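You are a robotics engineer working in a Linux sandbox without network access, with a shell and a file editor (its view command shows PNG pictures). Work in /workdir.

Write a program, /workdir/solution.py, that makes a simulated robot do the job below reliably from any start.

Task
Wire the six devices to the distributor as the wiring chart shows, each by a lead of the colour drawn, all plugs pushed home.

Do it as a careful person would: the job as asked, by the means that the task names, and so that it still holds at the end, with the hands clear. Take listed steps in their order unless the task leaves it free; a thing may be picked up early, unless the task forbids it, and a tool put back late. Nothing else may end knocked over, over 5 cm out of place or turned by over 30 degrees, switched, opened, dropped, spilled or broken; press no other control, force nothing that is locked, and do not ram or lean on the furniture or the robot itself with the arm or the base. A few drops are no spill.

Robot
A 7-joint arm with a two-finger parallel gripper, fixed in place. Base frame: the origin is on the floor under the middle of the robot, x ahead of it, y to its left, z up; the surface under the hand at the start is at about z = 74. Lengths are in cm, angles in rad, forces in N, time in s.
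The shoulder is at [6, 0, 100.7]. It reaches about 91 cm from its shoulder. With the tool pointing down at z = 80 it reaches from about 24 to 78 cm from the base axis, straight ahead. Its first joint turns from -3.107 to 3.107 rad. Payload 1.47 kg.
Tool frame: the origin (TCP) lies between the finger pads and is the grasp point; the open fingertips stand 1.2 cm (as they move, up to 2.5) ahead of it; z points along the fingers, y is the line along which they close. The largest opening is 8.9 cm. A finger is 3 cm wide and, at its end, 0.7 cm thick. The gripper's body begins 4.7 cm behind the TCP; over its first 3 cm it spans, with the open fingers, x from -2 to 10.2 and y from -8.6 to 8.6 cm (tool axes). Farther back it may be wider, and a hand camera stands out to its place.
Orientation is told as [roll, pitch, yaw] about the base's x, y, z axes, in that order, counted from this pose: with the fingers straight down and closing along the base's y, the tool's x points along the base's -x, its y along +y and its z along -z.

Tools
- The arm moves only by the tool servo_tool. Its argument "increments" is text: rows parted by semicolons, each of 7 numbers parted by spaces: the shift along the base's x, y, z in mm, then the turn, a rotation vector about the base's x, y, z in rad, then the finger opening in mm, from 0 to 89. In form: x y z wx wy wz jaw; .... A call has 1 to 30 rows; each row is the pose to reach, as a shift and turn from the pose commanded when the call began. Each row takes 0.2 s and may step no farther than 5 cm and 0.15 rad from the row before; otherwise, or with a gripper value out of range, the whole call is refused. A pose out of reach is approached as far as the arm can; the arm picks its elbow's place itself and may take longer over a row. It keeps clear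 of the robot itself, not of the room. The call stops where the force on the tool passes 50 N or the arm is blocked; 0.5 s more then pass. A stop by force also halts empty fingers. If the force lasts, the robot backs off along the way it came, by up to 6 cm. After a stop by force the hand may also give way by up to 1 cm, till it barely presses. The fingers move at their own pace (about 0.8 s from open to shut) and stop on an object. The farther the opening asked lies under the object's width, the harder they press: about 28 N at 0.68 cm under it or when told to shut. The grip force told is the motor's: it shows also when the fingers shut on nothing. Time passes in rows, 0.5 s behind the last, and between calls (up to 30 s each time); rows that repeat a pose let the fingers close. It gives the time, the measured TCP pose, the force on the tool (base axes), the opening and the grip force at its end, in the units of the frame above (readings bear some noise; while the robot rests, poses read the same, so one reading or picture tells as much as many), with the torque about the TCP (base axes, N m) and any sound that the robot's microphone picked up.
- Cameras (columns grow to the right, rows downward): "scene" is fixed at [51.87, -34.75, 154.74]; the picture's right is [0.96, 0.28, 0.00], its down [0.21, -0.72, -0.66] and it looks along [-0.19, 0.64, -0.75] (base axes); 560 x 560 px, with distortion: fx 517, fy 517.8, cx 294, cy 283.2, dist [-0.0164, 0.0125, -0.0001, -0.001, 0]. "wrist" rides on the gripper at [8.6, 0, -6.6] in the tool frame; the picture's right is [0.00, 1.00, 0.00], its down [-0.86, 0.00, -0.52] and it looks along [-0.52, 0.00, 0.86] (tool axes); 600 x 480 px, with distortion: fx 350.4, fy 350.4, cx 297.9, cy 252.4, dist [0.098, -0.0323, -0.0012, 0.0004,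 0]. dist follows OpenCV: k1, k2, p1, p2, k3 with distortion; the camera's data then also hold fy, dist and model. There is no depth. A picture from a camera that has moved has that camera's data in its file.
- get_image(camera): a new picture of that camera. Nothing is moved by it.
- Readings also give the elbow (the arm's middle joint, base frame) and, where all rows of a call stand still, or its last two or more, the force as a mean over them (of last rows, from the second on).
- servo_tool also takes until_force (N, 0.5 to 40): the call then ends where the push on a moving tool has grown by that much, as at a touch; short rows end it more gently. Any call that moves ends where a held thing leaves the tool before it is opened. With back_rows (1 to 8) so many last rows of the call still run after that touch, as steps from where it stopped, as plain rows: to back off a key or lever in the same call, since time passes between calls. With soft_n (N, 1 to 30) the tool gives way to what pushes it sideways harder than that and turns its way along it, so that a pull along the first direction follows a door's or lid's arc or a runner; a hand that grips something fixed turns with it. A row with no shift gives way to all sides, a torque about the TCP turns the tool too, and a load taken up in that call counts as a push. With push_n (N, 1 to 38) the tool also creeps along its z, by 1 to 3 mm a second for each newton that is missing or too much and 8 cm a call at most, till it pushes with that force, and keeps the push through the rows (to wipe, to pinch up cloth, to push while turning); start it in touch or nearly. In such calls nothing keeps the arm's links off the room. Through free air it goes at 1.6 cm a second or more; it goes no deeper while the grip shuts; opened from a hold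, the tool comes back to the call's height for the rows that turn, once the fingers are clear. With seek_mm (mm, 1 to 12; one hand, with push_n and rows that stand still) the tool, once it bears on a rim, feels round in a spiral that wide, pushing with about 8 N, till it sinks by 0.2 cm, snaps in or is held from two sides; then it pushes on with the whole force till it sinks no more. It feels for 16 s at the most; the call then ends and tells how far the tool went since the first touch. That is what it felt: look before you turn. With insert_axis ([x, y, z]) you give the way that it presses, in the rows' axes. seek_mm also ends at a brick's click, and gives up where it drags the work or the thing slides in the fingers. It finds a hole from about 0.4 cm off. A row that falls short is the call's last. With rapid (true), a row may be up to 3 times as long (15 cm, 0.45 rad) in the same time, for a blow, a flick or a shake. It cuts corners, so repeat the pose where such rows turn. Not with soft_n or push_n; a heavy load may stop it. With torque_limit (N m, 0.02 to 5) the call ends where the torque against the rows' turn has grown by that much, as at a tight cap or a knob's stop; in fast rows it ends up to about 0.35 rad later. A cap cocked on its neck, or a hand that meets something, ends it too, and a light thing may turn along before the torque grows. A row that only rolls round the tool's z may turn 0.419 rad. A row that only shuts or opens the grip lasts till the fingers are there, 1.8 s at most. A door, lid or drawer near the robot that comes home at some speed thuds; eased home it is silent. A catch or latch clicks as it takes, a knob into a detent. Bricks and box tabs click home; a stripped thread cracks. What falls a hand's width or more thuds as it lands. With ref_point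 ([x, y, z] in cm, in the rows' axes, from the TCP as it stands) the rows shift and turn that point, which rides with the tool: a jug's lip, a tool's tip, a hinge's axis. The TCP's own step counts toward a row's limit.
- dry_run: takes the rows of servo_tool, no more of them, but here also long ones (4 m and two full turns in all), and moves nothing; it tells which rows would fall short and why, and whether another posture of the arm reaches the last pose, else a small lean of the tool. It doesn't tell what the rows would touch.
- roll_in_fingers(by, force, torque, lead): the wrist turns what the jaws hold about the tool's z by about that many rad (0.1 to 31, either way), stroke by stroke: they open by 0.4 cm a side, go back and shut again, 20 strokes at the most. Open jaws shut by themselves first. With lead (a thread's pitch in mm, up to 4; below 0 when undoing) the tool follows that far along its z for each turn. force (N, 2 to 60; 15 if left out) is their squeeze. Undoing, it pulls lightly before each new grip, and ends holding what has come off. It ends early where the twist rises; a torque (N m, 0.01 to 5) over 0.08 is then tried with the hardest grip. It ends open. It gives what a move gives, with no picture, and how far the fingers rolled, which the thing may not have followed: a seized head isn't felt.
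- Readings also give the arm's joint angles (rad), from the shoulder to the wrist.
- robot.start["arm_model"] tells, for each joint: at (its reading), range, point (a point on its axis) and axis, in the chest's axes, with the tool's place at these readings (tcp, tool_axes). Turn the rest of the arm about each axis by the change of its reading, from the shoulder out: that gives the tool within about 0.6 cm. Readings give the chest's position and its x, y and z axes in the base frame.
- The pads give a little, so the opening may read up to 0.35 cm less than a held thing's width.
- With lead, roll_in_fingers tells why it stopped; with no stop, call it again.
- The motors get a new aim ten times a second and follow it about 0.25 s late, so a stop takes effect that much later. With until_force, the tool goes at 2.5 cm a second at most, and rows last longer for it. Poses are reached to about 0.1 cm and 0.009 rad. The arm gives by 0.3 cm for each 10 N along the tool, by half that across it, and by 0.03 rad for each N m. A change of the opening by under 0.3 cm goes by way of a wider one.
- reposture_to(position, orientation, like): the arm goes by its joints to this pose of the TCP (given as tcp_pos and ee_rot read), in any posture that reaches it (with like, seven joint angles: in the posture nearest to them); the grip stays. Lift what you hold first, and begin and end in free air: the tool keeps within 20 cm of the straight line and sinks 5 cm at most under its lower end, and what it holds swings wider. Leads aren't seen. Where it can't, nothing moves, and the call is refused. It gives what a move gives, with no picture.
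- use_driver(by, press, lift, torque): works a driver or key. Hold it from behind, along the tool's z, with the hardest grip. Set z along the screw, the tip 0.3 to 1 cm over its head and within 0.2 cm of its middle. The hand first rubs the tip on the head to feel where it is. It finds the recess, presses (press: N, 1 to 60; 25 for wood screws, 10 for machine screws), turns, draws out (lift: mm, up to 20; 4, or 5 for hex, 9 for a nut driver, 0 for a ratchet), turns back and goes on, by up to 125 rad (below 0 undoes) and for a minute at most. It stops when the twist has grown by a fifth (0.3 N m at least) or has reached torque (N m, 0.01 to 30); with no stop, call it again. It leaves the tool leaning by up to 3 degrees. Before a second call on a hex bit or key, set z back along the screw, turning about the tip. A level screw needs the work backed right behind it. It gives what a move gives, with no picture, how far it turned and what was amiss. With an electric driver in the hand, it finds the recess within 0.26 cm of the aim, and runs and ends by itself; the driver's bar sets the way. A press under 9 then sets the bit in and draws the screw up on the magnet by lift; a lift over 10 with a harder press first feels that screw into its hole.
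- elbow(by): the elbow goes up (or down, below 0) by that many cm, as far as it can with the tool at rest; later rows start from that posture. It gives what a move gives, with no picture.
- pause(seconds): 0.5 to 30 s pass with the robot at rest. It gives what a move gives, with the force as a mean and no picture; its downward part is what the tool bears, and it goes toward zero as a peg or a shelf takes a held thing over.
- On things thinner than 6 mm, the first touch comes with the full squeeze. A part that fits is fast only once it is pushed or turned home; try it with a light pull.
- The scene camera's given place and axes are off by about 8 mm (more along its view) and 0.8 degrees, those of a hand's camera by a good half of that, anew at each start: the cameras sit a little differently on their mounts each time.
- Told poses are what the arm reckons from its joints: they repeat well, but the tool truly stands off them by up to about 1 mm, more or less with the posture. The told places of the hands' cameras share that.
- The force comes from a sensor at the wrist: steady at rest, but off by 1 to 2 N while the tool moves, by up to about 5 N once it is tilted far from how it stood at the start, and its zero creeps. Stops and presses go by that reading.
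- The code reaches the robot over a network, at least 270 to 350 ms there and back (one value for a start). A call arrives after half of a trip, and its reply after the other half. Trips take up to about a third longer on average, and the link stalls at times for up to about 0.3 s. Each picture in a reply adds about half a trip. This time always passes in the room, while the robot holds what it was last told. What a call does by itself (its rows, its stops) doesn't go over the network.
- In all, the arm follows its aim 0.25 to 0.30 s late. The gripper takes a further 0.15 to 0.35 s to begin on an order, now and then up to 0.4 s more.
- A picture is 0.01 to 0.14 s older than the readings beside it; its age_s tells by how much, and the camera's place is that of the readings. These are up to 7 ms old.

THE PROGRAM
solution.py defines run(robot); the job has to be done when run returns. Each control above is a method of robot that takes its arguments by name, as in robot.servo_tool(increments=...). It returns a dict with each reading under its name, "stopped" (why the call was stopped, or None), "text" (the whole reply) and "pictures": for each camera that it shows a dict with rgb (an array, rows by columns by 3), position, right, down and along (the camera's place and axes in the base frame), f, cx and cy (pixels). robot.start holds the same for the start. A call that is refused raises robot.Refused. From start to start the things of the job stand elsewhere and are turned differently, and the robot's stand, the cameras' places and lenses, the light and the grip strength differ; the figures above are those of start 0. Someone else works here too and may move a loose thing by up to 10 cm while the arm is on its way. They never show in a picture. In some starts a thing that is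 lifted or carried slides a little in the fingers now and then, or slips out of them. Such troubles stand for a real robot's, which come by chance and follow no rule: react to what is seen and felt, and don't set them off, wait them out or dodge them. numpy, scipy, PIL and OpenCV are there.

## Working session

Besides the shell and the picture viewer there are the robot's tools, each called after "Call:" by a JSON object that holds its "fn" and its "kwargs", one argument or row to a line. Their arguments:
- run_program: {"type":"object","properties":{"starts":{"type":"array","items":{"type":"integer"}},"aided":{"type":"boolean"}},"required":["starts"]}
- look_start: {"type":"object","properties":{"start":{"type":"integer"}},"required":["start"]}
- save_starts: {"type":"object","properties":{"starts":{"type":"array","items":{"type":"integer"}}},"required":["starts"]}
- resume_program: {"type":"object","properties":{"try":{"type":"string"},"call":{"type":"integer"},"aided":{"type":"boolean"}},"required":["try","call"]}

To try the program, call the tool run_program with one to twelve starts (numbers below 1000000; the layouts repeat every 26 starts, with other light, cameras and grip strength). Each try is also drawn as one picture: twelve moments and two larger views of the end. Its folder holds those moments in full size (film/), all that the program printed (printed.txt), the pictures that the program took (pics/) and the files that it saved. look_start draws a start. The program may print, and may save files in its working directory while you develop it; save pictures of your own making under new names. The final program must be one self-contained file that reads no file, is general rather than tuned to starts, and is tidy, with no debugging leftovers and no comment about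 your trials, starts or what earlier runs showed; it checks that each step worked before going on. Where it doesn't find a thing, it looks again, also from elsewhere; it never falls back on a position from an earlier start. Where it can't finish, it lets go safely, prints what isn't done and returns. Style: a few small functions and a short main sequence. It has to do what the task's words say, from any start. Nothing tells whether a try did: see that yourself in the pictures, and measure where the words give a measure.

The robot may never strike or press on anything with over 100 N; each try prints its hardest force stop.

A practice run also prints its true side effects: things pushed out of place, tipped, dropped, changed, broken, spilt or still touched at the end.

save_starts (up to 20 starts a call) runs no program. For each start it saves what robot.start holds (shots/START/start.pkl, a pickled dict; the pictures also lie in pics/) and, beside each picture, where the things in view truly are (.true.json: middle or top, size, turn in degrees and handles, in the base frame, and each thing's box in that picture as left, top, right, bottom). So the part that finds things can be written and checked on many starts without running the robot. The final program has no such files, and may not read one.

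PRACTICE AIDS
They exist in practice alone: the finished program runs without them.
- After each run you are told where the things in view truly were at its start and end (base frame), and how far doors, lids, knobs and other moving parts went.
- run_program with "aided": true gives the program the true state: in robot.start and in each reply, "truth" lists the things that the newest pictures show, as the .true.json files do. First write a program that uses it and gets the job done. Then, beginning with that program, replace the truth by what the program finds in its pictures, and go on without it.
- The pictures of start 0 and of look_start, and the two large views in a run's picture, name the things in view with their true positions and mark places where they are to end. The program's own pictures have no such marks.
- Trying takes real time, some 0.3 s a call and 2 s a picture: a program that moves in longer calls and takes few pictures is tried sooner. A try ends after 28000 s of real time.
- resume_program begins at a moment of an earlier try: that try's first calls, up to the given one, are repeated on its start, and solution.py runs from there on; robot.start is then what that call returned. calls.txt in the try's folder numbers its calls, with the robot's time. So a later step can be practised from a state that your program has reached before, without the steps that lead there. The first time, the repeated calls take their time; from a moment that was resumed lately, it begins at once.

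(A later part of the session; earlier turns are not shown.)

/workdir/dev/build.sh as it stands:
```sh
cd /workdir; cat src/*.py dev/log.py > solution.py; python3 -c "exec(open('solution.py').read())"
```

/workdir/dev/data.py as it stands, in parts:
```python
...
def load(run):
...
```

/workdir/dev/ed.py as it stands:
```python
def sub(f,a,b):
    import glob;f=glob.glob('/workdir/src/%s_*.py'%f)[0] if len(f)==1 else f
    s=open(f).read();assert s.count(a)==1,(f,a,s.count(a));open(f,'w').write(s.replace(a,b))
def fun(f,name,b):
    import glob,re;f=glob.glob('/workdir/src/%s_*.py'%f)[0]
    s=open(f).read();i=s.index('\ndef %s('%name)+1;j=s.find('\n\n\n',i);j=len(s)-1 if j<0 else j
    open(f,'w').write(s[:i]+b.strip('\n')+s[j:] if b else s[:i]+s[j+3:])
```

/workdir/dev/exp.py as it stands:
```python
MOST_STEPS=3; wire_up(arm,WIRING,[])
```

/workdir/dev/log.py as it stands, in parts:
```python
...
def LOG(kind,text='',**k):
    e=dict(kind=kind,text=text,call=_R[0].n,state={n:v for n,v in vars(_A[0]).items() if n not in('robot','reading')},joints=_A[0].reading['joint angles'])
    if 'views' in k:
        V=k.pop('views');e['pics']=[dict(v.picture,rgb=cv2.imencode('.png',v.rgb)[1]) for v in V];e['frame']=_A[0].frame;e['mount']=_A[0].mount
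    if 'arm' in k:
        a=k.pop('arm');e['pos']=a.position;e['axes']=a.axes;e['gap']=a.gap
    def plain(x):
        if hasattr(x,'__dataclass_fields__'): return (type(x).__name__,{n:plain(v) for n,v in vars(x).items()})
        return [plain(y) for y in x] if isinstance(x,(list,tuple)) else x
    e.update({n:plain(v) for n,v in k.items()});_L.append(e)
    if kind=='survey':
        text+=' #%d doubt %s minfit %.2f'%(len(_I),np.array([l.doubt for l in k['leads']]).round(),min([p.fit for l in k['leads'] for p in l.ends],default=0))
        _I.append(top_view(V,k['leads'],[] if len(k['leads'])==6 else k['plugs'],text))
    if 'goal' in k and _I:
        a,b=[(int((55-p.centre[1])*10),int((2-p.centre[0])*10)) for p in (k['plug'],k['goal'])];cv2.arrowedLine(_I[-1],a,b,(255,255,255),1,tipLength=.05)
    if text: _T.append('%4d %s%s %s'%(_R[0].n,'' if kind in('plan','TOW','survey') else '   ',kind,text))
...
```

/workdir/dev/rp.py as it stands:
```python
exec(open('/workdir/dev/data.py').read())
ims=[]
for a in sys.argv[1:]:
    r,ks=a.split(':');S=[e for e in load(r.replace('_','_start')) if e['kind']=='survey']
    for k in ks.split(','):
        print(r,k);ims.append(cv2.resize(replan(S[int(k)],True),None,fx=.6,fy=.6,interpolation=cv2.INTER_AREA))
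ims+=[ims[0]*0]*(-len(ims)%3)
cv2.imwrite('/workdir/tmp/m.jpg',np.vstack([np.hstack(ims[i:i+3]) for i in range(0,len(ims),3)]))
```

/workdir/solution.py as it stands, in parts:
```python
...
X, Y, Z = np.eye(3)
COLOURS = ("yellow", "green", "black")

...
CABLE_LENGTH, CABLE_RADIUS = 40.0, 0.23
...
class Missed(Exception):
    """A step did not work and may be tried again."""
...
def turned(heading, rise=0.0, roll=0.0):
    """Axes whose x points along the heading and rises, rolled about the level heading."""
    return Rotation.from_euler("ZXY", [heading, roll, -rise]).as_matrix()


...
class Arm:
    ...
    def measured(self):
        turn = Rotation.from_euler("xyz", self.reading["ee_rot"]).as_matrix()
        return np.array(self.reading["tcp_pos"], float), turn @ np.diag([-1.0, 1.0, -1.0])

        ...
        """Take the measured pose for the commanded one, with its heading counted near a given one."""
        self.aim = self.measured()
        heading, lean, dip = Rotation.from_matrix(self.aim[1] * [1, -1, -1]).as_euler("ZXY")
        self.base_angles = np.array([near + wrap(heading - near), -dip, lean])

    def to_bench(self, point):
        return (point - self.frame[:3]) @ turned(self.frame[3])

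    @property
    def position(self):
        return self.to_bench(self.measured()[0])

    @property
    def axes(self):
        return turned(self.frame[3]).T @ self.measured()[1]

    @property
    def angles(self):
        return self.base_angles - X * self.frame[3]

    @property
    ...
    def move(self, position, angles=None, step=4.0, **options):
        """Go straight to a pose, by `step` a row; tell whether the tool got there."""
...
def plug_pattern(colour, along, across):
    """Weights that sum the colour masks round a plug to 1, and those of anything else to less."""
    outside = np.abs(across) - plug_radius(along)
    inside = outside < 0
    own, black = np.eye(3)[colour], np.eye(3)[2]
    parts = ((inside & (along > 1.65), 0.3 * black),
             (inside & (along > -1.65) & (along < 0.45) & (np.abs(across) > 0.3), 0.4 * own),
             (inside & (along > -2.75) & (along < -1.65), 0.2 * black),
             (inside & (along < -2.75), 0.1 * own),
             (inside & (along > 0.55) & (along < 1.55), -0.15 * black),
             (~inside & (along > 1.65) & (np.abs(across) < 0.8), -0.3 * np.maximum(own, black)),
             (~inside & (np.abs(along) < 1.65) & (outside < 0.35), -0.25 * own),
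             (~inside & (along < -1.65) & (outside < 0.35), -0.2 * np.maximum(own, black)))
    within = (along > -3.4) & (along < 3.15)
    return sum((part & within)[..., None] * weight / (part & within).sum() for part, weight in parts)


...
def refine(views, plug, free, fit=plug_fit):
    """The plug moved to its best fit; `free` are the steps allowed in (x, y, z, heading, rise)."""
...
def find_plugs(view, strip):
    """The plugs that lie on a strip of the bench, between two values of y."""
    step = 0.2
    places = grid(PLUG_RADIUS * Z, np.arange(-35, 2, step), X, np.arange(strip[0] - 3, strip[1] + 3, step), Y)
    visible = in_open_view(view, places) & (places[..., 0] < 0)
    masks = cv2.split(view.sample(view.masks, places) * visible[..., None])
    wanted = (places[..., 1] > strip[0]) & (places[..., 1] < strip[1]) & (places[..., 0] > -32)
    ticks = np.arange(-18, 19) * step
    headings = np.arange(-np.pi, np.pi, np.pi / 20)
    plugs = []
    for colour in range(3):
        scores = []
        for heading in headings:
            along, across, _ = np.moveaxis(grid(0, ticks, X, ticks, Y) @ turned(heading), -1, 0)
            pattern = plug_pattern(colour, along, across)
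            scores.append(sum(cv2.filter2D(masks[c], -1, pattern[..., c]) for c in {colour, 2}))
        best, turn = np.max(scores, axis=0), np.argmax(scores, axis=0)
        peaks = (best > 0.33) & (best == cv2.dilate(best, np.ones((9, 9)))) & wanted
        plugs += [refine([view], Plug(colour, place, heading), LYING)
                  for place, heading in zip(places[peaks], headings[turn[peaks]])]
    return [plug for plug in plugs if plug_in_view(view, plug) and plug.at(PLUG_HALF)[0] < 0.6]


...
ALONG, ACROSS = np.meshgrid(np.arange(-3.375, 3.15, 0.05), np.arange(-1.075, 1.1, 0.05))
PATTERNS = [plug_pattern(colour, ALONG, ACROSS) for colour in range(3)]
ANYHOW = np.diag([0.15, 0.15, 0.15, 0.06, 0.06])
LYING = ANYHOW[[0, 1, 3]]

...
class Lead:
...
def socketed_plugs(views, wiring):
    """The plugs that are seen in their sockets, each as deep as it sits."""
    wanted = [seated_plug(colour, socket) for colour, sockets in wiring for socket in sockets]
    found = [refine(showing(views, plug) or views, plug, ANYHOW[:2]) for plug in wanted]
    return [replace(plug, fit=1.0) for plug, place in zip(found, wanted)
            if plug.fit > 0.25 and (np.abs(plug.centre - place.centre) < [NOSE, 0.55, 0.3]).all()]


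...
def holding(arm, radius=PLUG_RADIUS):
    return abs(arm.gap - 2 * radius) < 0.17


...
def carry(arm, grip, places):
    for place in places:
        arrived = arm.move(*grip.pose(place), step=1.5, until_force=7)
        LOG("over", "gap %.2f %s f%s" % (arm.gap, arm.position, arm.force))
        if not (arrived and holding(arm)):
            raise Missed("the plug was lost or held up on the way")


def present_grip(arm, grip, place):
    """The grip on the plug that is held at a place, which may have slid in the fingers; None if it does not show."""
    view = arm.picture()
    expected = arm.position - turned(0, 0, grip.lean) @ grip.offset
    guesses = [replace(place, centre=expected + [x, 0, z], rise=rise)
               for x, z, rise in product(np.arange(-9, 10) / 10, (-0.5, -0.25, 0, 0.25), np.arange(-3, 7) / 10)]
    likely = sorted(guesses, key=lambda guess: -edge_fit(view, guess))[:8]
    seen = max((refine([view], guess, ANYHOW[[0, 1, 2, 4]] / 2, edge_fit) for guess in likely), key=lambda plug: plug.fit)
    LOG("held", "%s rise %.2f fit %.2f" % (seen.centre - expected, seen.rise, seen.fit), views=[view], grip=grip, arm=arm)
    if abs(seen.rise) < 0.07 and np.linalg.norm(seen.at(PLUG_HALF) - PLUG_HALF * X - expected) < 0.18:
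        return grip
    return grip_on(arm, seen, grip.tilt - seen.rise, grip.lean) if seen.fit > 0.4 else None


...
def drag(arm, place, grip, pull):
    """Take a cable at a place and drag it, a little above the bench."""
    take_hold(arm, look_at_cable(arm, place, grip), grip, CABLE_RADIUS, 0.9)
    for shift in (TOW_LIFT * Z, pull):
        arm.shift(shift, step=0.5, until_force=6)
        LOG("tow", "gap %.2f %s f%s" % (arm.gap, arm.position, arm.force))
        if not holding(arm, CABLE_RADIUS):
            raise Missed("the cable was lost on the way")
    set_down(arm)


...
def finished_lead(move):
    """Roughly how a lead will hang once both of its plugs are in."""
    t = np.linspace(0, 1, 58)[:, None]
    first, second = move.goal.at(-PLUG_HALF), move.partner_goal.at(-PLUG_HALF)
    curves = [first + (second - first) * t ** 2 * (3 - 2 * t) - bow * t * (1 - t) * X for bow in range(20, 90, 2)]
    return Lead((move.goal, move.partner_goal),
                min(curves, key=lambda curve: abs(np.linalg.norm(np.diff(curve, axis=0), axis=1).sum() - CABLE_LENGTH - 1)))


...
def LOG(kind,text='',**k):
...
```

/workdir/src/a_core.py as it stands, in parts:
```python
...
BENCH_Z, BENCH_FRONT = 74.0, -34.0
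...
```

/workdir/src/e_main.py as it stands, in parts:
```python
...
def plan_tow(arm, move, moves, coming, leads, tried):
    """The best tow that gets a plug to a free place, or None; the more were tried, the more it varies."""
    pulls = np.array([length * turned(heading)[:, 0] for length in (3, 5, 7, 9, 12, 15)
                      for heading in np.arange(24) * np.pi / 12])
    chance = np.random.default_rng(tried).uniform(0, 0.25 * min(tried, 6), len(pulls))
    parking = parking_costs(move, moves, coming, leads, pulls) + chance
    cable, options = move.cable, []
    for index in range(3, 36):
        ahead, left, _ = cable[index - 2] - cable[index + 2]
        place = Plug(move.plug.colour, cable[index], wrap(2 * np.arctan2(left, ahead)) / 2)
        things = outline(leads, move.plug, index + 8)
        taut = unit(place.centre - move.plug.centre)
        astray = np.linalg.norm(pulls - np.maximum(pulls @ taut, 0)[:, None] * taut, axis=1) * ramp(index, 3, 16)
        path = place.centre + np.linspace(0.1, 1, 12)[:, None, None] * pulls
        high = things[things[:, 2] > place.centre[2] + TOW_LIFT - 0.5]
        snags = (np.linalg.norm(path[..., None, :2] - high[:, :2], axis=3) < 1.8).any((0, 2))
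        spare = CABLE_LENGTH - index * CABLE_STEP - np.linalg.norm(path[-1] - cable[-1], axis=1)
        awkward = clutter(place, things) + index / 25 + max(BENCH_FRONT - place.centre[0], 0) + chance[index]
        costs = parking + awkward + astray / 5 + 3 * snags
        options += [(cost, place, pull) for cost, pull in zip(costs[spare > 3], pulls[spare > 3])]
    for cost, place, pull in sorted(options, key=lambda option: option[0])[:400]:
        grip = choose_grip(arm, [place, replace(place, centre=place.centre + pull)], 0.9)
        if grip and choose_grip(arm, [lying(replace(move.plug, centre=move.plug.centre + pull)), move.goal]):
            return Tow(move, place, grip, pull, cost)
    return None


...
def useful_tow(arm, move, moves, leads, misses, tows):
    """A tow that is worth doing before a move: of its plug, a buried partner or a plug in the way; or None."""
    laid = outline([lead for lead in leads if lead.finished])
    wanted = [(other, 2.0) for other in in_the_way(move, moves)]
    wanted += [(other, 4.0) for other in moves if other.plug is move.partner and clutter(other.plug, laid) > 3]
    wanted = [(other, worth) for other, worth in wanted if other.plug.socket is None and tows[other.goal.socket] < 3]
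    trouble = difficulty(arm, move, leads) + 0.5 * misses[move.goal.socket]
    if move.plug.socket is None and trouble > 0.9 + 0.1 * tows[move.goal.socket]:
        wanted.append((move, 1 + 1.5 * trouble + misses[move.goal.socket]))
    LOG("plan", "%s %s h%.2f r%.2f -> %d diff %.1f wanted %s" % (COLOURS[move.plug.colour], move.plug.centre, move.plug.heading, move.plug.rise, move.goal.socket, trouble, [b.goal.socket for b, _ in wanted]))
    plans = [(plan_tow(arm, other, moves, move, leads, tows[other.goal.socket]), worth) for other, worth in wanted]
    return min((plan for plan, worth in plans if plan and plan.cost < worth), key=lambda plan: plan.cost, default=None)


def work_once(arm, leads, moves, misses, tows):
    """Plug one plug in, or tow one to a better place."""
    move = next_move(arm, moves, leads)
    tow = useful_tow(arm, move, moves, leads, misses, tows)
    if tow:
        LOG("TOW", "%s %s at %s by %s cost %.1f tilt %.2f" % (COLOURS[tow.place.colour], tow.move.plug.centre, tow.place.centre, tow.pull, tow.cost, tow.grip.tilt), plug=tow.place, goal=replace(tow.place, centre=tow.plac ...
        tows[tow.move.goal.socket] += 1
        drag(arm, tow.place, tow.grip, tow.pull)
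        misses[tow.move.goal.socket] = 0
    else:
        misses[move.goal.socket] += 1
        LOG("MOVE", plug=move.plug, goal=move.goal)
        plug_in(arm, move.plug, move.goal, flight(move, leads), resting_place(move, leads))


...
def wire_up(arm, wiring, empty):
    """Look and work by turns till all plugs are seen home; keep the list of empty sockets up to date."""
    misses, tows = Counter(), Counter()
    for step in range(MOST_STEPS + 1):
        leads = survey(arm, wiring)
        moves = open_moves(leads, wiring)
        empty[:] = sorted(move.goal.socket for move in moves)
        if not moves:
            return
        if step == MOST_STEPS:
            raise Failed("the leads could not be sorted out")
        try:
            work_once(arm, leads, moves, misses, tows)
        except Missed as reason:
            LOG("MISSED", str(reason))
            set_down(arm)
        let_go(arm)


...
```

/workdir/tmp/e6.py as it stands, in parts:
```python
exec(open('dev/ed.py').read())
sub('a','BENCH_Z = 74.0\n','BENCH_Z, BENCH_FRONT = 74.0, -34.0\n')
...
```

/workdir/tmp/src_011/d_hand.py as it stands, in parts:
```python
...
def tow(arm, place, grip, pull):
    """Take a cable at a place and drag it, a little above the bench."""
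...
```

View /workdir/tmp/m.jpg

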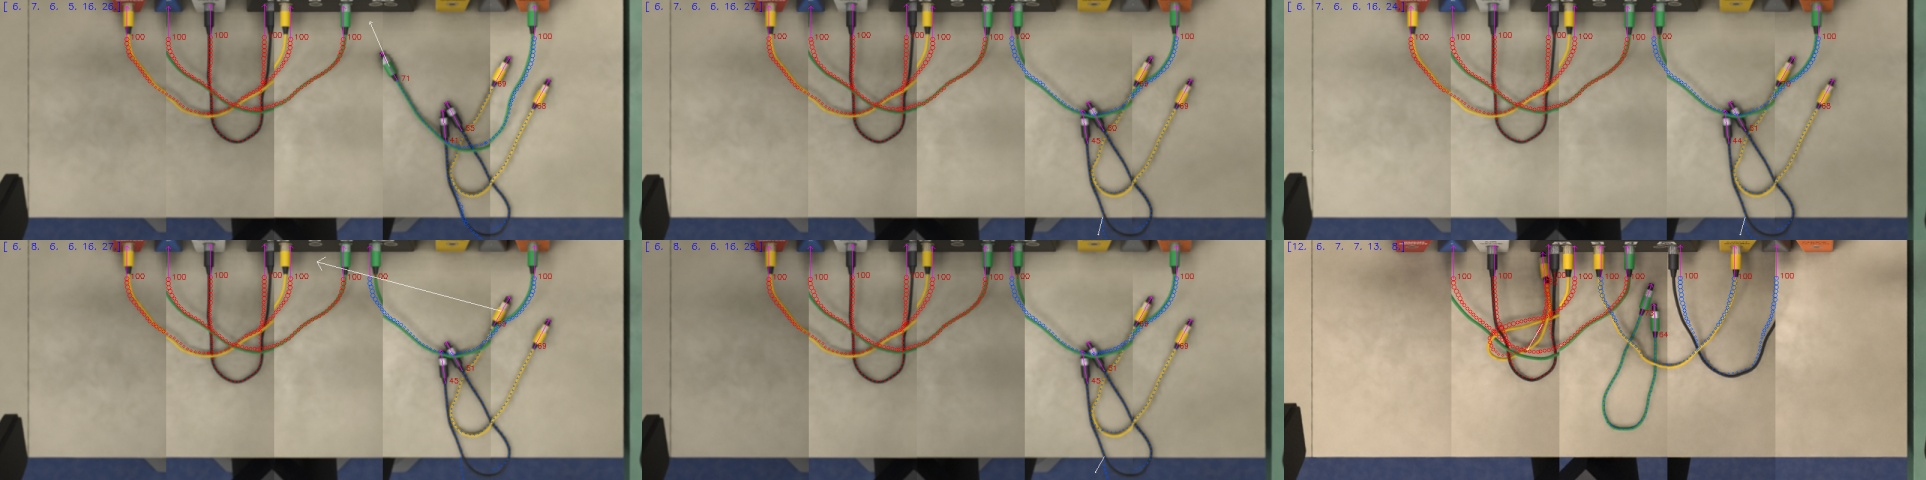

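```bash
cd /workdir && cat > tmp/e7.py <<'E'
exec(open('dev/ed.py').read())
sub('e','max(BENCH_FRONT - place.centre[0], 0)','max(BENCH_FRONT + 2 - place.centre[0], 0)')
sub('e','''            LOG("MISSED", str(reason))
''','''            LOG("MISSED", str(reason))
            print(f"Looking again: {reason}.")
''')
sub('d','''        if not (arrived and holding(arm)):
            raise Missed("the plug was lost or held up on the way")
''','''        if not holding(arm):
            raise Missed("the plug slipped from the fingers")
        if not arrived:
            raise Missed("the lead was held up on the way")
''')
sub('d','"the cable was lost on the way"','"the cable slipped from the fingers"')
sub('b','np.arange(-35, 2, step), X,','np.arange(BENCH_FRONT - 1, 2, step), X,\n                 ')
sub('b','(places[..., 0] > -32)','(places[..., 0] > BENCH_FRONT + 2)')
sub('b','for colour in range(3):','for colour in COLOURS:')
sub('b','for colour in range(3)]','for colour in COLOURS]')
sub('b','{colour, 2}','{colour, BLACK}')
sub('b','np.eye(3)[2]','np.eye(3)[BLACK]')
sub('c','for colour in range(3)','for colour in COLOURS')
sub('a','COLOURS = ("yellow", "green", "black")','YELLOW, GREEN, BLACK = COLOURS = range(3)')
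s=open('src/e_main.py').read().replace('COLOURS[move.plug.colour]','"ygk"[move.plug.colour]').replace('COLOURS[tow.place.colour]','"ygk"[tow.place.colour]');open('src/e_main.py','w').write(s)
E
python3 tmp/e7.py; cat > dev/final.sh <<'E'
cd /workdir; cat src/*.py | grep -v '^ *LOG(' > solution.py; python3 -c "exec(open('solution.py').read())"
E
sh dev/final.sh; wc solution.py; awk 'length>120{print FILENAME": "FNR": "length}' solution.py; grep -n "LOG\|open(\|import " solution.py; python3 -m pyflakes solution.py 2>&1 | head; python3 - <<'E'
import re,ast,collections
s=open('/workdir/solution.py').read();c=collections.Counter(re.findall(r'[A-Za-z_]\w*',s))
t=ast.parse(s)
for n in ast.walk(t):
    if isinstance(n,(ast.FunctionDef,ast.ClassDef)) and c[n.name]<2: print('unused',n.name)
    if isinstance(n,ast.Name) and isinstance(n.ctx,ast.Store) and c[n.id]<2: print('unused',n.id)
for f in ast.walk(t):
    if isinstance(f,ast.FunctionDef):
        st={n.id for n in ast.walk(f) if isinstance(n,ast.Name) and isinstance(n.ctx,ast.Store)}|{a.arg for a in f.args.args};ld={n.id for n in ast.walk(f) if isinstance(n,ast.Name) and isinstance(n.ctx,ast.Load)}
        if st-ld-{'_'}: print(f.name,st-ld-{'_'})
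E
grep -n "arm.axes" solution.py; head -12 runs/014_start124/calls.txt | cut -c1-200; ls runs/014_start124 | head -30; ls runs/014_start124/pics | wc -l; df -h /workdir | tail -1
```

```text
 1184  7094 55837 solution.py
solution.py: 836: 122
solution.py: 969: 124
6:from collections import Counter
7:from dataclasses import dataclass, replace
8:from functools import cached_property
9:from itertools import combinations, permutations, product
11:import cv2
12:import numpy as np
13:from scipy.optimize import least_squares, linear_sum_assignment, minimize
14:from scipy.spatial.transform import Rotation
python3.13: No module named pyflakes
unused run
unused YELLOW
unused GREEN
1 0.2 s get_image
2 5.5 s servo_tool
3 7.4 s servo_tool
4 7.7 s get_image
5 11.3 s reposture_to
6 14.2 s servo_tool
7 15.3 s servo_tool
8 15.7 s get_image
9 17.9 s reposture_to
10 21.4 s servo_tool
11 22.5 s servo_tool
12 22.8 s get_image
calls.txt
film
film.png
log.pkl
log.txt
pics
printed.txt
solution.py
top00.jpg
top01.jpg
top02.jpg
top03.jpg
top04.jpg
top05.jpg
top06.jpg
top07.jpg
top08.jpg
top09.jpg
top10.jpg
top11.jpg
top12.jpg
top13.jpg
top14.jpg
top15.jpg
top16.jpg
top17.jpg
top18.jpg
top19.jpg
top20.jpg
top21.jpg
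360
/dev/vda        252G  6.5G   75G   8% /
```

```bash
cd /workdir && cat > tmp/e8.py <<'E'
exec(open('dev/ed.py').read())
sub('a','''    @property
    def axes(self):
        return turned(self.frame[3]).T @ self.measured()[1]

''','')
sub('dev/log.py',"e['axes']=a.axes;","")
sub('d','''    seen = max((refine([view], guess, ANYHOW[[0, 1, 2, 4]] / 2, edge_fit) for guess in likely), key=lambda plug: plug.fit)
''','''    seen = max((refine([view], guess, HELD, edge_fit) for guess in likely), key=lambda plug: plug.fit)
''')
sub('b','LYING = ANYHOW[[0, 1, 3]]','LYING, SEATED, HELD = ANYHOW[[0, 1, 3]], ANYHOW[[0, 1]], ANYHOW[[0, 1, 2, 4]] / 2')
sub('c','ANYHOW[:2]','SEATED')
sub('e','''    return Lead((move.goal, move.partner_goal),
                min(curves, key=lambda curve: abs(np.linalg.norm(np.diff(curve, axis=0), axis=1).sum() - CABLE_LENGTH - 1)))
''','''    lengths = np.linalg.norm(np.diff(curves, axis=1), axis=2).sum(1)
    return Lead((move.goal, move.partner_goal), curves[np.abs(lengths - CABLE_LENGTH - 1).argmin()])
''')
E
python3 tmp/e8.py; sh dev/final.sh; awk 'length>120{print FILENAME": "FNR": "length}' solution.py; python3 dev/rp.py 014_120:12 014_126:3; cp solution.py tmp/clean_015.py
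```

```text
014_120 12
   plan k [-19.06 -18.74   0.69] h0.15 r0.01 -> 8 diff 2.8 wanted [5, 10, 8]
   TOW k [-17.34 -20.59   0.7 ] at [-23.96 -24.51   0.23] by [-3.54 -3.54  0.  ] cost 2.3 tilt 0.10
014_126 3
   plan k [-10.84 -16.36   0.67] h-0.21 r0.00 -> 8 diff 0.0 wanted [5]
```

Call:
{"fn": "run_program", "kwargs": {
  "starts": [128,129,130,131,132,133,134,135,136,137,138,139]
}}

```text
start 128: the program ran to its end; ended at 1451 s after 710 calls; force stops 0; side effects: none; picture: runs/015_start128/film.png
truly, at the start (base frame, cm): yellow lead middle [24.4, 30.8, 74.3]; yellow plug middle [31.4, 41.7, 74.7], turned -50.0 degrees; yellow plug middle [36.3, 35.8, 74.7], turned -50.0 degrees; green lead middle [18.9, 44.6, 74.3]; green plug middle [22.0, 57.1, 74.7], turned -31.0 degrees; green plug middle [28.5, 53.2, 74.7], turned -31.0 degrees; black lead middle [47.9, 7.7, 74.4]; black plug middle [52.8, 19.5, 74.7], turned -38.0 degrees; black plug middle [58.0, 15.6, 74.7], turned -37.0 degrees; yellow lead middle [60.2, -15.2, 74.3]; yellow plug middle [61.0, -2.3, 74.7], turned -21.0 degrees; yellow plug middle [68.1, -5.0, 74.7], turned -21.0 degrees; black lead middle [42.1, 21.2, 74.4]; black plug middle [41.5, 34.2, 74.7], turned -15.0 degrees; black plug middle [48.8, 32.1, 74.7], turned -13.0 degrees; green lead middle [44.1, 12.7, 74.4]
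truly, at the end (base frame, cm): yellow lead middle [33.4, 39.3, 77.0]; yellow plug middle [30.7, 56.2, 79.0], turned -45.0 degrees; yellow plug middle [50.1, 36.8, 79.0], turned -45.0 degrees; green lead middle [39.1, 34.0, 77.5]; green plug middle [35.7, 51.2, 79.0], turned -45.0 degrees; green plug middle [56.3, 30.6, 78.9], turned -45.0 degrees; black lead middle [60.0, 10.4, 76.7]; black plug middle [62.5, 24.3, 79.1], turned -44.0 degrees; black plug middle [73.9, 13.0, 79.0], turned -45.0 degrees; yellow lead middle [53.3, 18.1, 76.5]; yellow plug middle [53.2, 33.7, 79.0], turned -45.0 degrees; yellow plug middle [68.9, 18.0, 78.9], turned -45.0 degrees; black lead middle [35.1, 34.9, 76.5]; black plug middle [40.6, 46.3, 79.0], turned -45.0 degrees; black plug middle [47.0, 39.9, 79.0], turned -45.0 degrees; green lead middle [61.9, 10.6, 77.4]

start 129: the program ran to its end; ended at 1577 s after 760 calls; force stops 0; side effects: none; picture: runs/015_start129/film.png
truly, at the start (base frame, cm): yellow lead middle [22.2, 43.1, 74.5]; yellow plug middle [32.8, 49.8, 74.7], turned -73.0 degrees; yellow plug middle [35.3, 43.2, 74.7], turned -75.0 degrees; green lead middle [13.8, 48.5, 74.5]; green plug middle [19.6, 60.8, 74.7], turned -43.0 degrees; green plug middle [24.2, 54.7, 74.7], turned -38.0 degrees; black lead middle [43.7, 11.6, 74.4]; black plug middle [54.9, 18.1, 74.7], turned -75.0 degrees; black plug middle [56.6, 10.7, 74.7], turned -78.0 degrees; yellow lead middle [52.9, -1.4, 74.3]; yellow plug middle [62.0, 7.7, 74.7], turned -62.0 degrees; yellow plug middle [65.6, 1.0, 74.7], turned -62.0 degrees; black lead middle [40.0, 30.8, 74.3]; black plug middle [43.9, 43.2, 74.7], turned -34.0 degrees; black plug middle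 [50.1, 38.9, 74.7], turned -34.0 degrees; green lead middle [40.9, 19.8, 74.5]
truly, at the end (base frame, cm): yellow lead middle [33.4, 46.6, 76.6]; yellow plug middle [30.7, 63.2, 79.0], turned -45.0 degrees; yellow plug middle [50.1, 43.9, 79.0], turned -45.0 degrees; green lead middle [39.3, 41.2, 76.9]; green plug middle [35.7, 58.3, 79.1], turned -44.0 degrees; green plug middle [56.3, 37.7, 79.0], turned -45.0 degrees; black lead middle [64.3, 19.0, 77.0]; black plug middle [62.5, 31.4, 79.0], turned -45.0 degrees; black plug middle [73.9, 20.1, 79.0], turned -45.0 degrees; yellow lead middle [53.3, 25.0, 77.1]; yellow plug middle [53.2, 40.8, 79.0], turned -45.0 degrees; yellow plug middle [68.9, 25.1, 79.0], turned -45.0 degrees; black lead middle [35.2, 41.8, 76.7]; black plug middle [40.6, 53.4, 79.0], turned -45.0 degrees; black plug middle [47.0, 47.0, 79.0], turned -45.0 degrees; green lead middle [62.6, 18.7, 77.0]

start 130: the program ran to its end; ended at 1874 s after 900 calls; force stops 0; side effects: none; picture: runs/015_start130/film.png
truly, at the start (base frame, cm): yellow lead middle [14.0, 47.9, 74.5]; yellow plug middle [22.0, 57.1, 74.7], turned -61.0 degrees; yellow plug middle [26.7, 52.1, 74.7], turned -55.0 degrees; green lead middle [5.9, 51.6, 74.5]; green plug middle [10.4, 64.1, 74.7], turned -35.0 degrees; green plug middle [14.0, 60.2, 74.7], turned -24.0 degrees; black lead middle [37.4, 11.3, 74.3]; black plug middle [46.5, 20.5, 74.7], turned -62.0 degrees; black plug middle [50.1, 13.8, 74.7], turned -62.0 degrees; yellow lead middle [57.9, -4.7, 74.3]; yellow plug middle [57.2, 8.2, 74.7], turned -14.0 degrees; yellow plug middle [64.6, 6.4, 74.7], turned -14.0 degrees; black lead middle [28.5, 32.5, 74.3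]; black plug middle [27.8, 45.4, 74.7], turned -14.0 degrees; black plug middle [35.1, 43.6, 74.7], turned -14.0 degrees; green lead middle [39.6, 24.9, 74.3]
truly, at the end (base frame, cm): yellow lead middle [22.6, 50.0, 77.4]; yellow plug middle [39.5, 47.4, 79.0], turned -45.0 degrees; green lead middle [28.5, 44.6, 77.7]; green plug middle [45.7, 41.2, 79.0], turned -45.0 degrees; black lead middle [49.2, 21.3, 76.5]; black plug middle [51.9, 35.0, 79.0], turned -45.0 degrees; black plug middle [63.2, 23.6, 79.0], turned -45.0 degrees; yellow lead middle [42.7, 28.7, 76.8]; yellow plug middle [42.6, 44.3, 79.0], turned -45.0 degrees; yellow plug middle [58.3, 28.6, 79.0], turned -45.0 degrees; black lead middle [24.8, 45.1, 76.5]; black plug middle [36.4, 50.5, 79.0], turned -45.0 degrees; green lead middle [52.2, 20.9, 77.4]; green plug middle [48.8, 38.1, 79.0], turned -45.0 degrees; green plug middle [68.2, 18.7, 79.0], turned -45.0 degrees

start 131: the program ran to its end; ended at 1571 s after 760 calls; force stops 0; side effects: none; picture: runs/015_start131/film.png
truly, at the start (base frame, cm): yellow lead middle [23.3, 45.4, 74.3]; yellow plug middle [30.2, 55.6, 74.7], turned -56.0 degrees; yellow plug middle [35.8, 50.3, 74.7], turned -52.0 degrees; green lead middle [11.1, 40.3, 74.3]; green plug middle [11.4, 53.2, 74.7], turned -19.0 degrees; green plug middle [18.4, 51.0, 74.8], turned -18.0 degrees; black lead middle [38.4, 15.9, 74.3]; black plug middle [46.6, 25.9, 74.7], turned -56.0 degrees; black plug middle [50.8, 19.6, 74.7], turned -56.0 degrees; yellow lead middle [55.7, 11.1, 74.3]; yellow plug middle [60.6, 23.1, 74.7], turned -39.0 degrees; yellow plug middle [66.5, 18.3, 74.7], turned -39.0 degrees; black lead middle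 [36.8, 33.3, 75.0]; black plug middle [41.4, 45.1, 74.7], turned -38.0 degrees; black plug middle [47.4, 40.3, 74.7], turned -38.0 degrees; green lead middle [28.9, 28.6, 74.3]
truly, at the end (base frame, cm): yellow lead middle [30.3, 49.5, 77.8]; green lead middle [35.6, 44.7, 77.6]; green plug middle [52.8, 41.2, 79.0], turned -45.0 degrees; black lead middle [56.4, 21.1, 76.5]; black plug middle [59.0, 35.0, 79.0], turned -45.0 degrees; black plug middle [70.3, 23.7, 79.0], turned -45.0 degrees; yellow lead middle [49.7, 28.6, 77.3]; yellow plug middle [49.7, 44.3, 79.0], turned -45.0 degrees; yellow plug middle [65.4, 28.6, 79.0], turned -45.0 degrees; black lead middle [32.0, 45.3, 76.7]; green lead middle [58.4, 21.3, 77.3]; green plug middle [55.9, 38.1, 79.0], turned -45.0 degrees; green plug middle [75.3, 18.7, 79.0], turned -45.0 degrees

start 132: the program ran to its end; ended at 1799 s after 872 calls; force stops 0; side effects: none; picture: runs/015_start132/film.png
truly, at the start (base frame, cm): yellow lead middle [23.2, 41.3, 74.4]; yellow plug middle [30.4, 51.4, 74.7], turned -51.0 degrees; yellow plug middle [34.3, 47.7, 74.7], turned -47.0 degrees; green lead middle [18.1, 43.3, 74.7]; green plug middle [17.5, 56.8, 74.7], turned -10.0 degrees; green plug middle [23.6, 53.9, 74.8], turned -5.0 degrees; black lead middle [43.1, 17.4, 74.5]; black plug middle [55.0, 23.1, 74.7], turned -78.0 degrees; black plug middle [55.6, 15.4, 74.7], turned -83.0 degrees; yellow lead middle [66.4, -0.6, 74.3]; yellow plug middle [70.5, 11.6, 74.7], turned -35.0 degrees; yellow plug middle [76.7, 7.2, 74.7], turned -35.0 degrees; black lead middle [25.0, 37.4, 74.4]; black plug middle [31.2, 48.3, 74.7], turned -50.0 degrees; black plug middle [37.1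, 43.2, 74.7], turned -50.0 degrees; green lead middle [40.8, 21.9, 74.3]
truly, at the end (base frame, cm): yellow lead middle [26.3, 46.1, 78.0]; green lead middle [32.4, 41.6, 78.2]; black lead middle [52.9, 17.5, 76.6]; black plug middle [55.5, 31.4, 79.0], turned -45.0 degrees; black plug middle [66.8, 20.1, 79.0], turned -45.0 degrees; yellow lead middle [46.3, 25.2, 76.6]; yellow plug middle [61.8, 25.1, 79.0], turned -45.0 degrees; black lead middle [32.9, 41.7, 77.9]; green lead middle [55.0, 17.9, 76.6]; green plug middle [71.7, 15.2, 79.0], turned -45.0 degrees
Looking again: the plug slipped from the fingers.

start 133: the program ran to its end; ended at 2369 s after 1139 calls; force stops 1, the hardest at 62 N; side effects: none; picture: runs/015_start133/film.png
truly, at the start (base frame, cm): yellow lead middle [28.2, 2.3, 74.3]; yellow plug middle [37.4, 11.5, 74.7], turned -62.0 degrees; yellow plug middle [40.9, 4.8, 74.7], turned -62.0 degrees; green lead middle [35.9, 21.4, 74.3]; green plug middle [48.6, 23.9, 74.7], turned -96.0 degrees; green plug middle [47.8, 16.4, 74.7], turned -96.0 degrees; black lead middle [34.3, -23.2, 74.3]; black plug middle [46.2, -17.9, 74.7], turned -83.0 degrees; black plug middle [47.1, -25.5, 74.7], turned -83.0 degrees; yellow lead middle [40.4, -38.1, 74.3]; yellow plug middle [52.9, -34.9, 74.7], turned -92.0 degrees; yellow plug middle [52.6, -42.4, 74.7], turned -92.0 degrees; black lead middle [37.9, 2.8, 74.7]; black plug middle [50.5, 1.7, 74.7], turned -111.0 degrees; black plug middle [47.8, -5.4, 74.7], turned -111.0 degrees; green lead middle [41.5, -15.0, 74.4]
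truly, at the end (base frame, cm): yellow lead middle [46.2, 9.1, 77.7]; yellow plug middle [56.4, 23.0, 79.0], turned -90.0 degrees; yellow plug middle [56.4, -4.4, 79.0], turned -90.0 degrees; green lead middle [46.7, 1.5, 77.8]; green plug middle [56.4, 16.0, 79.0], turned -89.0 degrees; green plug middle [56.5, -13.2, 79.0], turned -90.0 degrees; black lead middle [44.8, -30.1, 76.6]; black plug middle [56.5, -22.0, 79.0], turned -90.0 degrees; black plug middle [56.5, -38.0, 79.0], turned -90.0 degrees; yellow lead middle [45.4, -19.9, 77.1]; yellow plug middle [56.4, -8.8, 79.0], turned -90.0 degrees; yellow plug middle [56.5, -31.0, 79.0], turned -90.0 degrees; black lead middle [44.6, 5.0, 76.8]; black plug middle [56.4, 9.0, 79.0], turned -90.0 degrees; black plug middle [56.4, 0.0, 79.0], turned -90.0 degrees; green lead middle [46.3, -31.8, 76.9]

start 134: the program ran to its end; ended at 1690 s after 810 calls; force stops 0; side effects: none; picture: runs/015_start134/film.png
truly, at the start (base frame, cm): yellow lead middle [16.1, 36.7, 74.4]; yellow plug middle [22.6, 48.1, 74.7], turned -43.0 degrees; yellow plug middle [27.5, 42.3, 74.7], turned -48.0 degrees; green lead middle [15.0, 38.2, 74.3]; green plug middle [19.4, 49.8, 74.7], turned -45.0 degrees; green plug middle [26.0, 45.8, 74.7], turned -37.0 degrees; black lead middle [36.9, 9.3, 74.4]; black plug middle [39.8, 21.9, 74.7], turned -29.0 degrees; black plug middle [46.2, 18.2, 74.8], turned -33.0 degrees; yellow lead middle [54.6, -6.4, 74.3]; yellow plug middle [56.2, 6.4, 74.7], turned -25.0 degrees; yellow plug middle [63.1, 3.2, 74.7], turned -24.0 degrees; black lead middle [25.8, 32.6, 74.3]; black plug middle [35.6, 41.1, 74.7], turned -67.0 degrees; black plug middle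 [38.6, 34.1, 74.7], turned -66.0 degrees; green lead middle [44.8, 17.4, 74.3]
truly, at the end (base frame, cm): yellow lead middle [26.1, 46.5, 76.9]; yellow plug middle [23.7, 63.2, 79.0], turned -45.0 degrees; yellow plug middle [42.9, 43.9, 78.9], turned -45.0 degrees; green lead middle [32.1, 41.2, 77.5]; green plug middle [28.6, 58.3, 79.0], turned -45.0 degrees; green plug middle [49.2, 37.7, 79.0], turned -45.0 degrees; black lead middle [52.9, 17.5, 76.5]; black plug middle [55.5, 31.4, 79.0], turned -45.0 degrees; black plug middle [66.8, 20.1, 79.1], turned -45.0 degrees; yellow lead middle [46.2, 25.1, 76.9]; yellow plug middle [46.1, 40.8, 79.0], turned -45.0 degrees; yellow plug middle [61.8, 25.0, 79.1], turned -45.0 degrees; black lead middle [28.2, 41.8, 76.5]; black plug middle [33.5, 53.4, 79.0], turned -45.0 degrees; black plug middle [39.9, 47.0, 79.0], turned -45.0 degrees; green lead middle [54.8, 17.8, 77.3]
Looking again: the plug did not go in.

start 135: the program ran to its end; ended at 1527 s after 737 calls; force stops 0; side effects: none; picture: runs/015_start135/film.png
truly, at the start (base frame, cm): yellow lead middle [27.6, 34.4, 74.4]; yellow plug middle [29.4, 47.2, 74.7], turned -21.0 degrees; yellow plug middle [36.1, 44.0, 74.7], turned -26.0 degrees; green lead middle [12.0, 38.3, 74.3]; green plug middle [14.1, 51.1, 74.7], turned -26.0 degrees; green plug middle [20.9, 47.7, 74.7], turned -26.0 degrees; black lead middle [39.6, 10.1, 74.3]; black plug middle [46.4, 21.1, 74.7], turned -49.0 degrees; black plug middle [51.4, 15.4, 74.7], turned -49.0 degrees; yellow lead middle [58.9, -4.5, 74.3]; yellow plug middle [66.1, 6.2, 74.7], turned -51.0 degrees; yellow plug middle [70.9, 0.3, 74.7], turned -51.0 degrees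; black lead middle [27.5, 24.9, 74.5]; black plug middle [36.3, 34.4, 74.8], turned -63.0 degrees; black plug middle [40.1, 27.7, 74.8], turned -57.0 degrees; green lead middle [38.6, 23.8, 74.3]
truly, at the end (base frame, cm): yellow lead middle [29.8, 42.9, 77.3]; yellow plug middle [27.2, 59.7, 79.0], turned -45.0 degrees; yellow plug middle [46.6, 40.3, 79.0], turned -45.0 degrees; green lead middle [35.5, 37.6, 77.4]; green plug middle [32.1, 54.8, 79.0], turned -45.0 degrees; green plug middle [52.8, 34.1, 78.9], turned -45.0 degrees; black lead middle [56.4, 14.0, 76.5]; black plug middle [59.0, 27.9, 79.0], turned -45.0 degrees; black plug middle [70.3, 16.6, 79.0], turned -45.0 degrees; yellow lead middle [49.7, 21.6, 76.9]; yellow plug middle [49.7, 37.2, 79.0], turned -45.0 degrees; yellow plug middle [65.4, 21.5, 79.0], turned -45.0 degrees; black lead middle [31.6, 38.3, 76.5]; black plug middle [37.0, 49.8, 78.9], turned -46.0 degrees; black plug middle [43.4, 43.4, 79.0], turned -45.0 degrees; green lead middle [58.4, 14.2, 77.4]

start 136: the program ran to its end; ended at 1715 s after 843 calls; force stops 0; side effects: none; picture: runs/015_start136/film.png
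truly, at the start (base frame, cm): yellow lead middle [17.6, 31.0, 74.3]; yellow plug middle [19.6, 43.7, 74.7], turned -26.0 degrees; yellow plug middle [26.4, 40.4, 74.7], turned -26.0 degrees; green lead middle [9.4, 52.7, 74.3]; green plug middle [16.9, 63.3, 74.7], turned -53.0 degrees; green plug middle [21.5, 57.3, 74.7], turned -52.0 degrees; black lead middle [40.8, 7.8, 74.3]; black plug middle [49.1, 17.7, 74.7], turned -57.0 degrees; black plug middle [53.2, 11.3, 74.7], turned -57.0 degrees; yellow lead middle [53.4, -4.0, 74.3]; yellow plug middle [58.5, 7.9, 74.7], turned -40.0 degrees; yellow plug middle [64.3, 3.0, 74.7], turned -40.0 degrees; black lead middle [31.8, 31.4, 74.3]; black plug middle [32.7, 44.3, 74.7], turned -21.0 degrees; black plug middle [39.8, 41.5, 74.7], turned -21.0 degrees; green lead middle [41.2, 21.1, 74.3]
truly, at the end (base frame, cm): yellow lead middle [26.4, 46.5, 76.5]; yellow plug middle [23.7, 63.2, 79.0], turned -45.0 degrees; green lead middle [32.1, 41.1, 77.7]; green plug middle [28.6, 58.3, 79.0], turned -45.0 degrees; green plug middle [49.2, 37.6, 79.0], turned -45.0 degrees; black lead middle [52.7, 17.8, 76.4]; black plug middle [55.5, 31.4, 79.0], turned -45.0 degrees; black plug middle [66.8, 20.1, 79.0], turned -45.0 degrees; yellow lead middle [46.2, 25.1, 76.8]; yellow plug middle [61.8, 25.1, 79.0], turned -45.0 degrees; black lead middle [28.2, 41.7, 76.7]; black plug middle [33.6, 53.3, 79.0], turned -45.0 degrees; green lead middle [54.6, 18.4, 77.2]; green plug middle [52.4, 34.5, 79.0], turned -45.0 degrees; green plug middle [71.7, 15.2, 79.0], turned -45.0 degrees

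start 137: the program ran to its end; ended at 1912 s after 962 calls; force stops 0; side effects: none; picture: runs/015_start137/film.png
truly, at the start (base frame, cm): yellow lead middle [16.4, 46.6, 74.4]; yellow plug middle [18.4, 60.0, 74.7], turned -21.0 degrees; yellow plug middle [23.3, 56.1, 74.8], turned -16.0 degrees; green lead middle [-1.2, 57.3, 74.3]; green plug middle [6.2, 67.9, 74.7], turned -52.0 degrees; green plug middle [10.9, 62.0, 74.7], turned -52.0 degrees; black lead middle [41.8, 14.2, 74.3]; black plug middle [45.5, 27.1, 74.7], turned -35.0 degrees; black plug middle [51.4, 22.0, 74.7], turned -26.0 degrees; yellow lead middle [53.0, 15.8, 74.4]; yellow plug middle [58.5, 27.2, 74.7], turned -45.0 degrees; yellow plug middle [64.3, 22.5, 74.7], turned -40.0 degrees; black lead middle [23.5, 43.6, 74.4]; black plug middle [34.7, 51.2, 74.7], turned -70.0 degrees; black plug middle [35.7, 44.0, 74.7], turned -68.0 degrees; green lead middle [34.4, 29.0, 74.3]
truly, at the end (base frame, cm): yellow lead middle [22.8, 57.1, 77.1]; yellow plug middle [20.1, 73.9, 79.0], turned -45.0 degrees; green lead middle [28.5, 51.7, 77.5]; green plug middle [25.1, 68.9, 78.9], turned -45.0 degrees; green plug middle [45.7, 48.3, 79.0], turned -45.0 degrees; black lead middle [50.5, 27.2, 77.0]; black plug middle [51.9, 42.0, 79.0], turned -45.0 degrees; black plug middle [63.2, 30.7, 79.0], turned -45.0 degrees; yellow lead middle [45.4, 34.5, 77.2]; yellow plug middle [58.2, 35.7, 78.9], turned -46.0 degrees; black lead middle [24.8, 52.2, 76.5]; black plug middle [30.0, 64.0, 79.0], turned -45.0 degrees; green lead middle [50.8, 28.7, 77.7]; green plug middle [48.8, 45.1, 79.0], turned -45.0 degrees; green plug middle [68.2, 25.8, 79.0], turned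 -45.0 degrees
Looking again: the lead was held up on the way.

start 138: the program ran to its end; ended at 1974 s after 981 calls; force stops 0; side effects: none; picture: runs/015_start138/film.png
truly, at the start (base frame, cm): yellow lead middle [14.5, 41.5, 74.3]; yellow plug middle [23.1, 51.2, 74.7], turned -59.0 degrees; yellow plug middle [27.1, 44.7, 74.7], turned -59.0 degrees; green lead middle [5.7, 49.0, 74.3]; green plug middle [11.0, 60.7, 74.7], turned -42.0 degrees; green plug middle [16.7, 55.7, 74.7], turned -42.0 degrees; black lead middle [35.1, 7.6, 74.2]; black plug middle [37.7, 20.3, 74.8], turned -30.0 degrees; black plug middle [44.5, 16.5, 74.7], turned -30.0 degrees; yellow lead middle [51.7, 2.9, 74.3]; yellow plug middle [61.3, 11.6, 74.7], turned -65.0 degrees; yellow plug middle [64.5, 4.7, 74.7], turned -65.0 degrees; black lead middle [28.6, 25.3, 74.3]; black plug middle [30.2, 38.1, 74.7], turned -24.0 degrees; black plug middle [37.1, 35.0, 74.7], turned -24.0 degrees; green lead middle [37.5, 19.4, 74.3]
truly, at the end (base frame, cm): yellow lead middle [26.2, 46.3, 77.3]; yellow plug middle [23.6, 63.2, 78.9], turned -45.0 degrees; yellow plug middle [43.0, 43.9, 79.0], turned -45.0 degrees; green lead middle [32.1, 41.1, 77.4]; green plug middle [28.6, 58.3, 79.0], turned -45.0 degrees; green plug middle [49.2, 37.7, 79.0], turned -46.0 degrees; black lead middle [53.0, 17.5, 76.5]; black plug middle [55.5, 31.4, 79.0], turned -45.0 degrees; black plug middle [66.8, 20.1, 79.0], turned -45.0 degrees; yellow lead middle [46.0, 25.2, 77.3]; yellow plug middle [46.1, 40.8, 79.0], turned -45.0 degrees; yellow plug middle [61.8, 25.1, 79.0], turned -45.0 degrees; black lead middle [28.4, 41.5, 76.5]; black plug middle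 [33.5, 53.3, 79.0], turned -45.0 degrees; black plug middle [39.9, 47.0, 79.1], turned -45.0 degrees; green lead middle [54.9, 17.7, 77.3]
Looking again: the plug did not go in.
Looking again: the plug did not go in.

start 139: the program ran to its end; ended at 1476 s after 739 calls; force stops 0; side effects: none; picture: runs/015_start139/film.png
truly, at the start (base frame, cm): yellow lead middle [22.5, 34.9, 74.3]; yellow plug middle [32.9, 42.6, 74.7], turned -71.0 degrees; yellow plug middle [35.4, 35.4, 74.7], turned -71.0 degrees; green lead middle [9.3, 40.8, 74.3]; green plug middle [18.8, 49.5, 74.7], turned -65.0 degrees; green plug middle [22.0, 42.7, 74.7], turned -65.0 degrees; black lead middle [47.5, 2.6, 74.3]; black plug middle [55.9, 12.4, 74.7], turned -58.0 degrees; black plug middle [59.9, 5.9, 74.7], turned -58.0 degrees; yellow lead middle [60.5, 0.8, 74.3]; yellow plug middle [71.0, 8.9, 74.7], turned -74.0 degrees; yellow plug middle [73.1, 1.6, 74.7], turned -74.0 degrees; black lead middle [44.9, 17.8, 74.3]; black plug middle [50.8, 28.8, 74.7], turned -49.0 degrees; black plug middle [56.7, 23.9, 74.7], turned -46.0 degrees; green lead middle [35.9, 17.4, 74.5]
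truly, at the end (base frame, cm): yellow lead middle [33.4, 39.5, 76.5]; yellow plug middle [30.7, 56.2, 79.0], turned -45.0 degrees; yellow plug middle [50.1, 36.8, 78.9], turned -45.0 degrees; green lead middle [39.1, 34.1, 77.4]; green plug middle [35.7, 51.2, 78.9], turned -45.0 degrees; green plug middle [56.3, 30.6, 79.0], turned -45.0 degrees; black lead middle [59.9, 10.5, 76.5]; black plug middle [62.5, 24.3, 79.0], turned -45.0 degrees; black plug middle [73.9, 13.0, 79.0], turned -45.0 degrees; yellow lead middle [53.7, 17.6, 77.1]; yellow plug middle [53.2, 33.7, 78.9], turned -45.0 degrees; yellow plug middle [68.9, 18.0, 79.0], turned -45.0 degrees; black lead middle [35.2, 34.7, 76.6]; black plug middle [40.6, 46.3, 79.0], turned -45.0 degrees; black plug middle [47.0, 39.9, 79.0], turned -45.0 degrees; green lead middle [61.9, 10.7, 77.2]
```

```bash
cd /workdir; ls runs/015_start133/film runs/015_start133/pics | head -24 | tr '\n' ' '; python3 - <<'E'
import cv2,glob,numpy as np
rows=[]
for s in range(128,140):
    P=sorted(glob.glob('/workdir/runs/015_start%d/pics/*wrist.png'%s),key=lambda f:int(f.split('/')[-1].split('_')[0]))[-5:]
    import json
    J=[json.load(open(p[:-4]+'.json')) for p in P]
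    pos=[j.get('position') for j in J]
    ims=[cv2.imread(P[i])[:320] for i in ((1,3) if pos[1][1]>pos[3][1] else (3,1))]
    im=cv2.resize(np.hstack(ims),None,fx=.54,fy=.54,interpolation=cv2.INTER_AREA);cv2.putText(im,str(s),(5,165),0,.6,(0,0,255),2);rows.append(im)
cv2.imwrite('/workdir/tmp/m.jpg',np.vstack([np.hstack(rows[i:i+3]) for i in range(0,12,3)]))
print(P[-1],J[-1].keys())
E
```

```text
runs/015_start133/film: 00_0s.png 01_46s.png 02_118s.png 03_199s.png 04_316s.png 05_499s.png 06_776s.png 07_958s.png 08_1210s.png 09_1492s.png 10_1933s.png 11_2369s.png  runs/015_start133/pics: 000_scene.json 000_scene.png 000_wrist.json 000_wrist.png 001_scene.json 001_scene.png 004_wrist.json 004_wrist.png 010_wrist.json /workdir/runs/015_start139/pics/799_wrist.png dict_keys(['position', 'right', 'down', 'along', 'f', 'cx', 'cy', 'fy', 'dist', 'model', 'age_s'])
```

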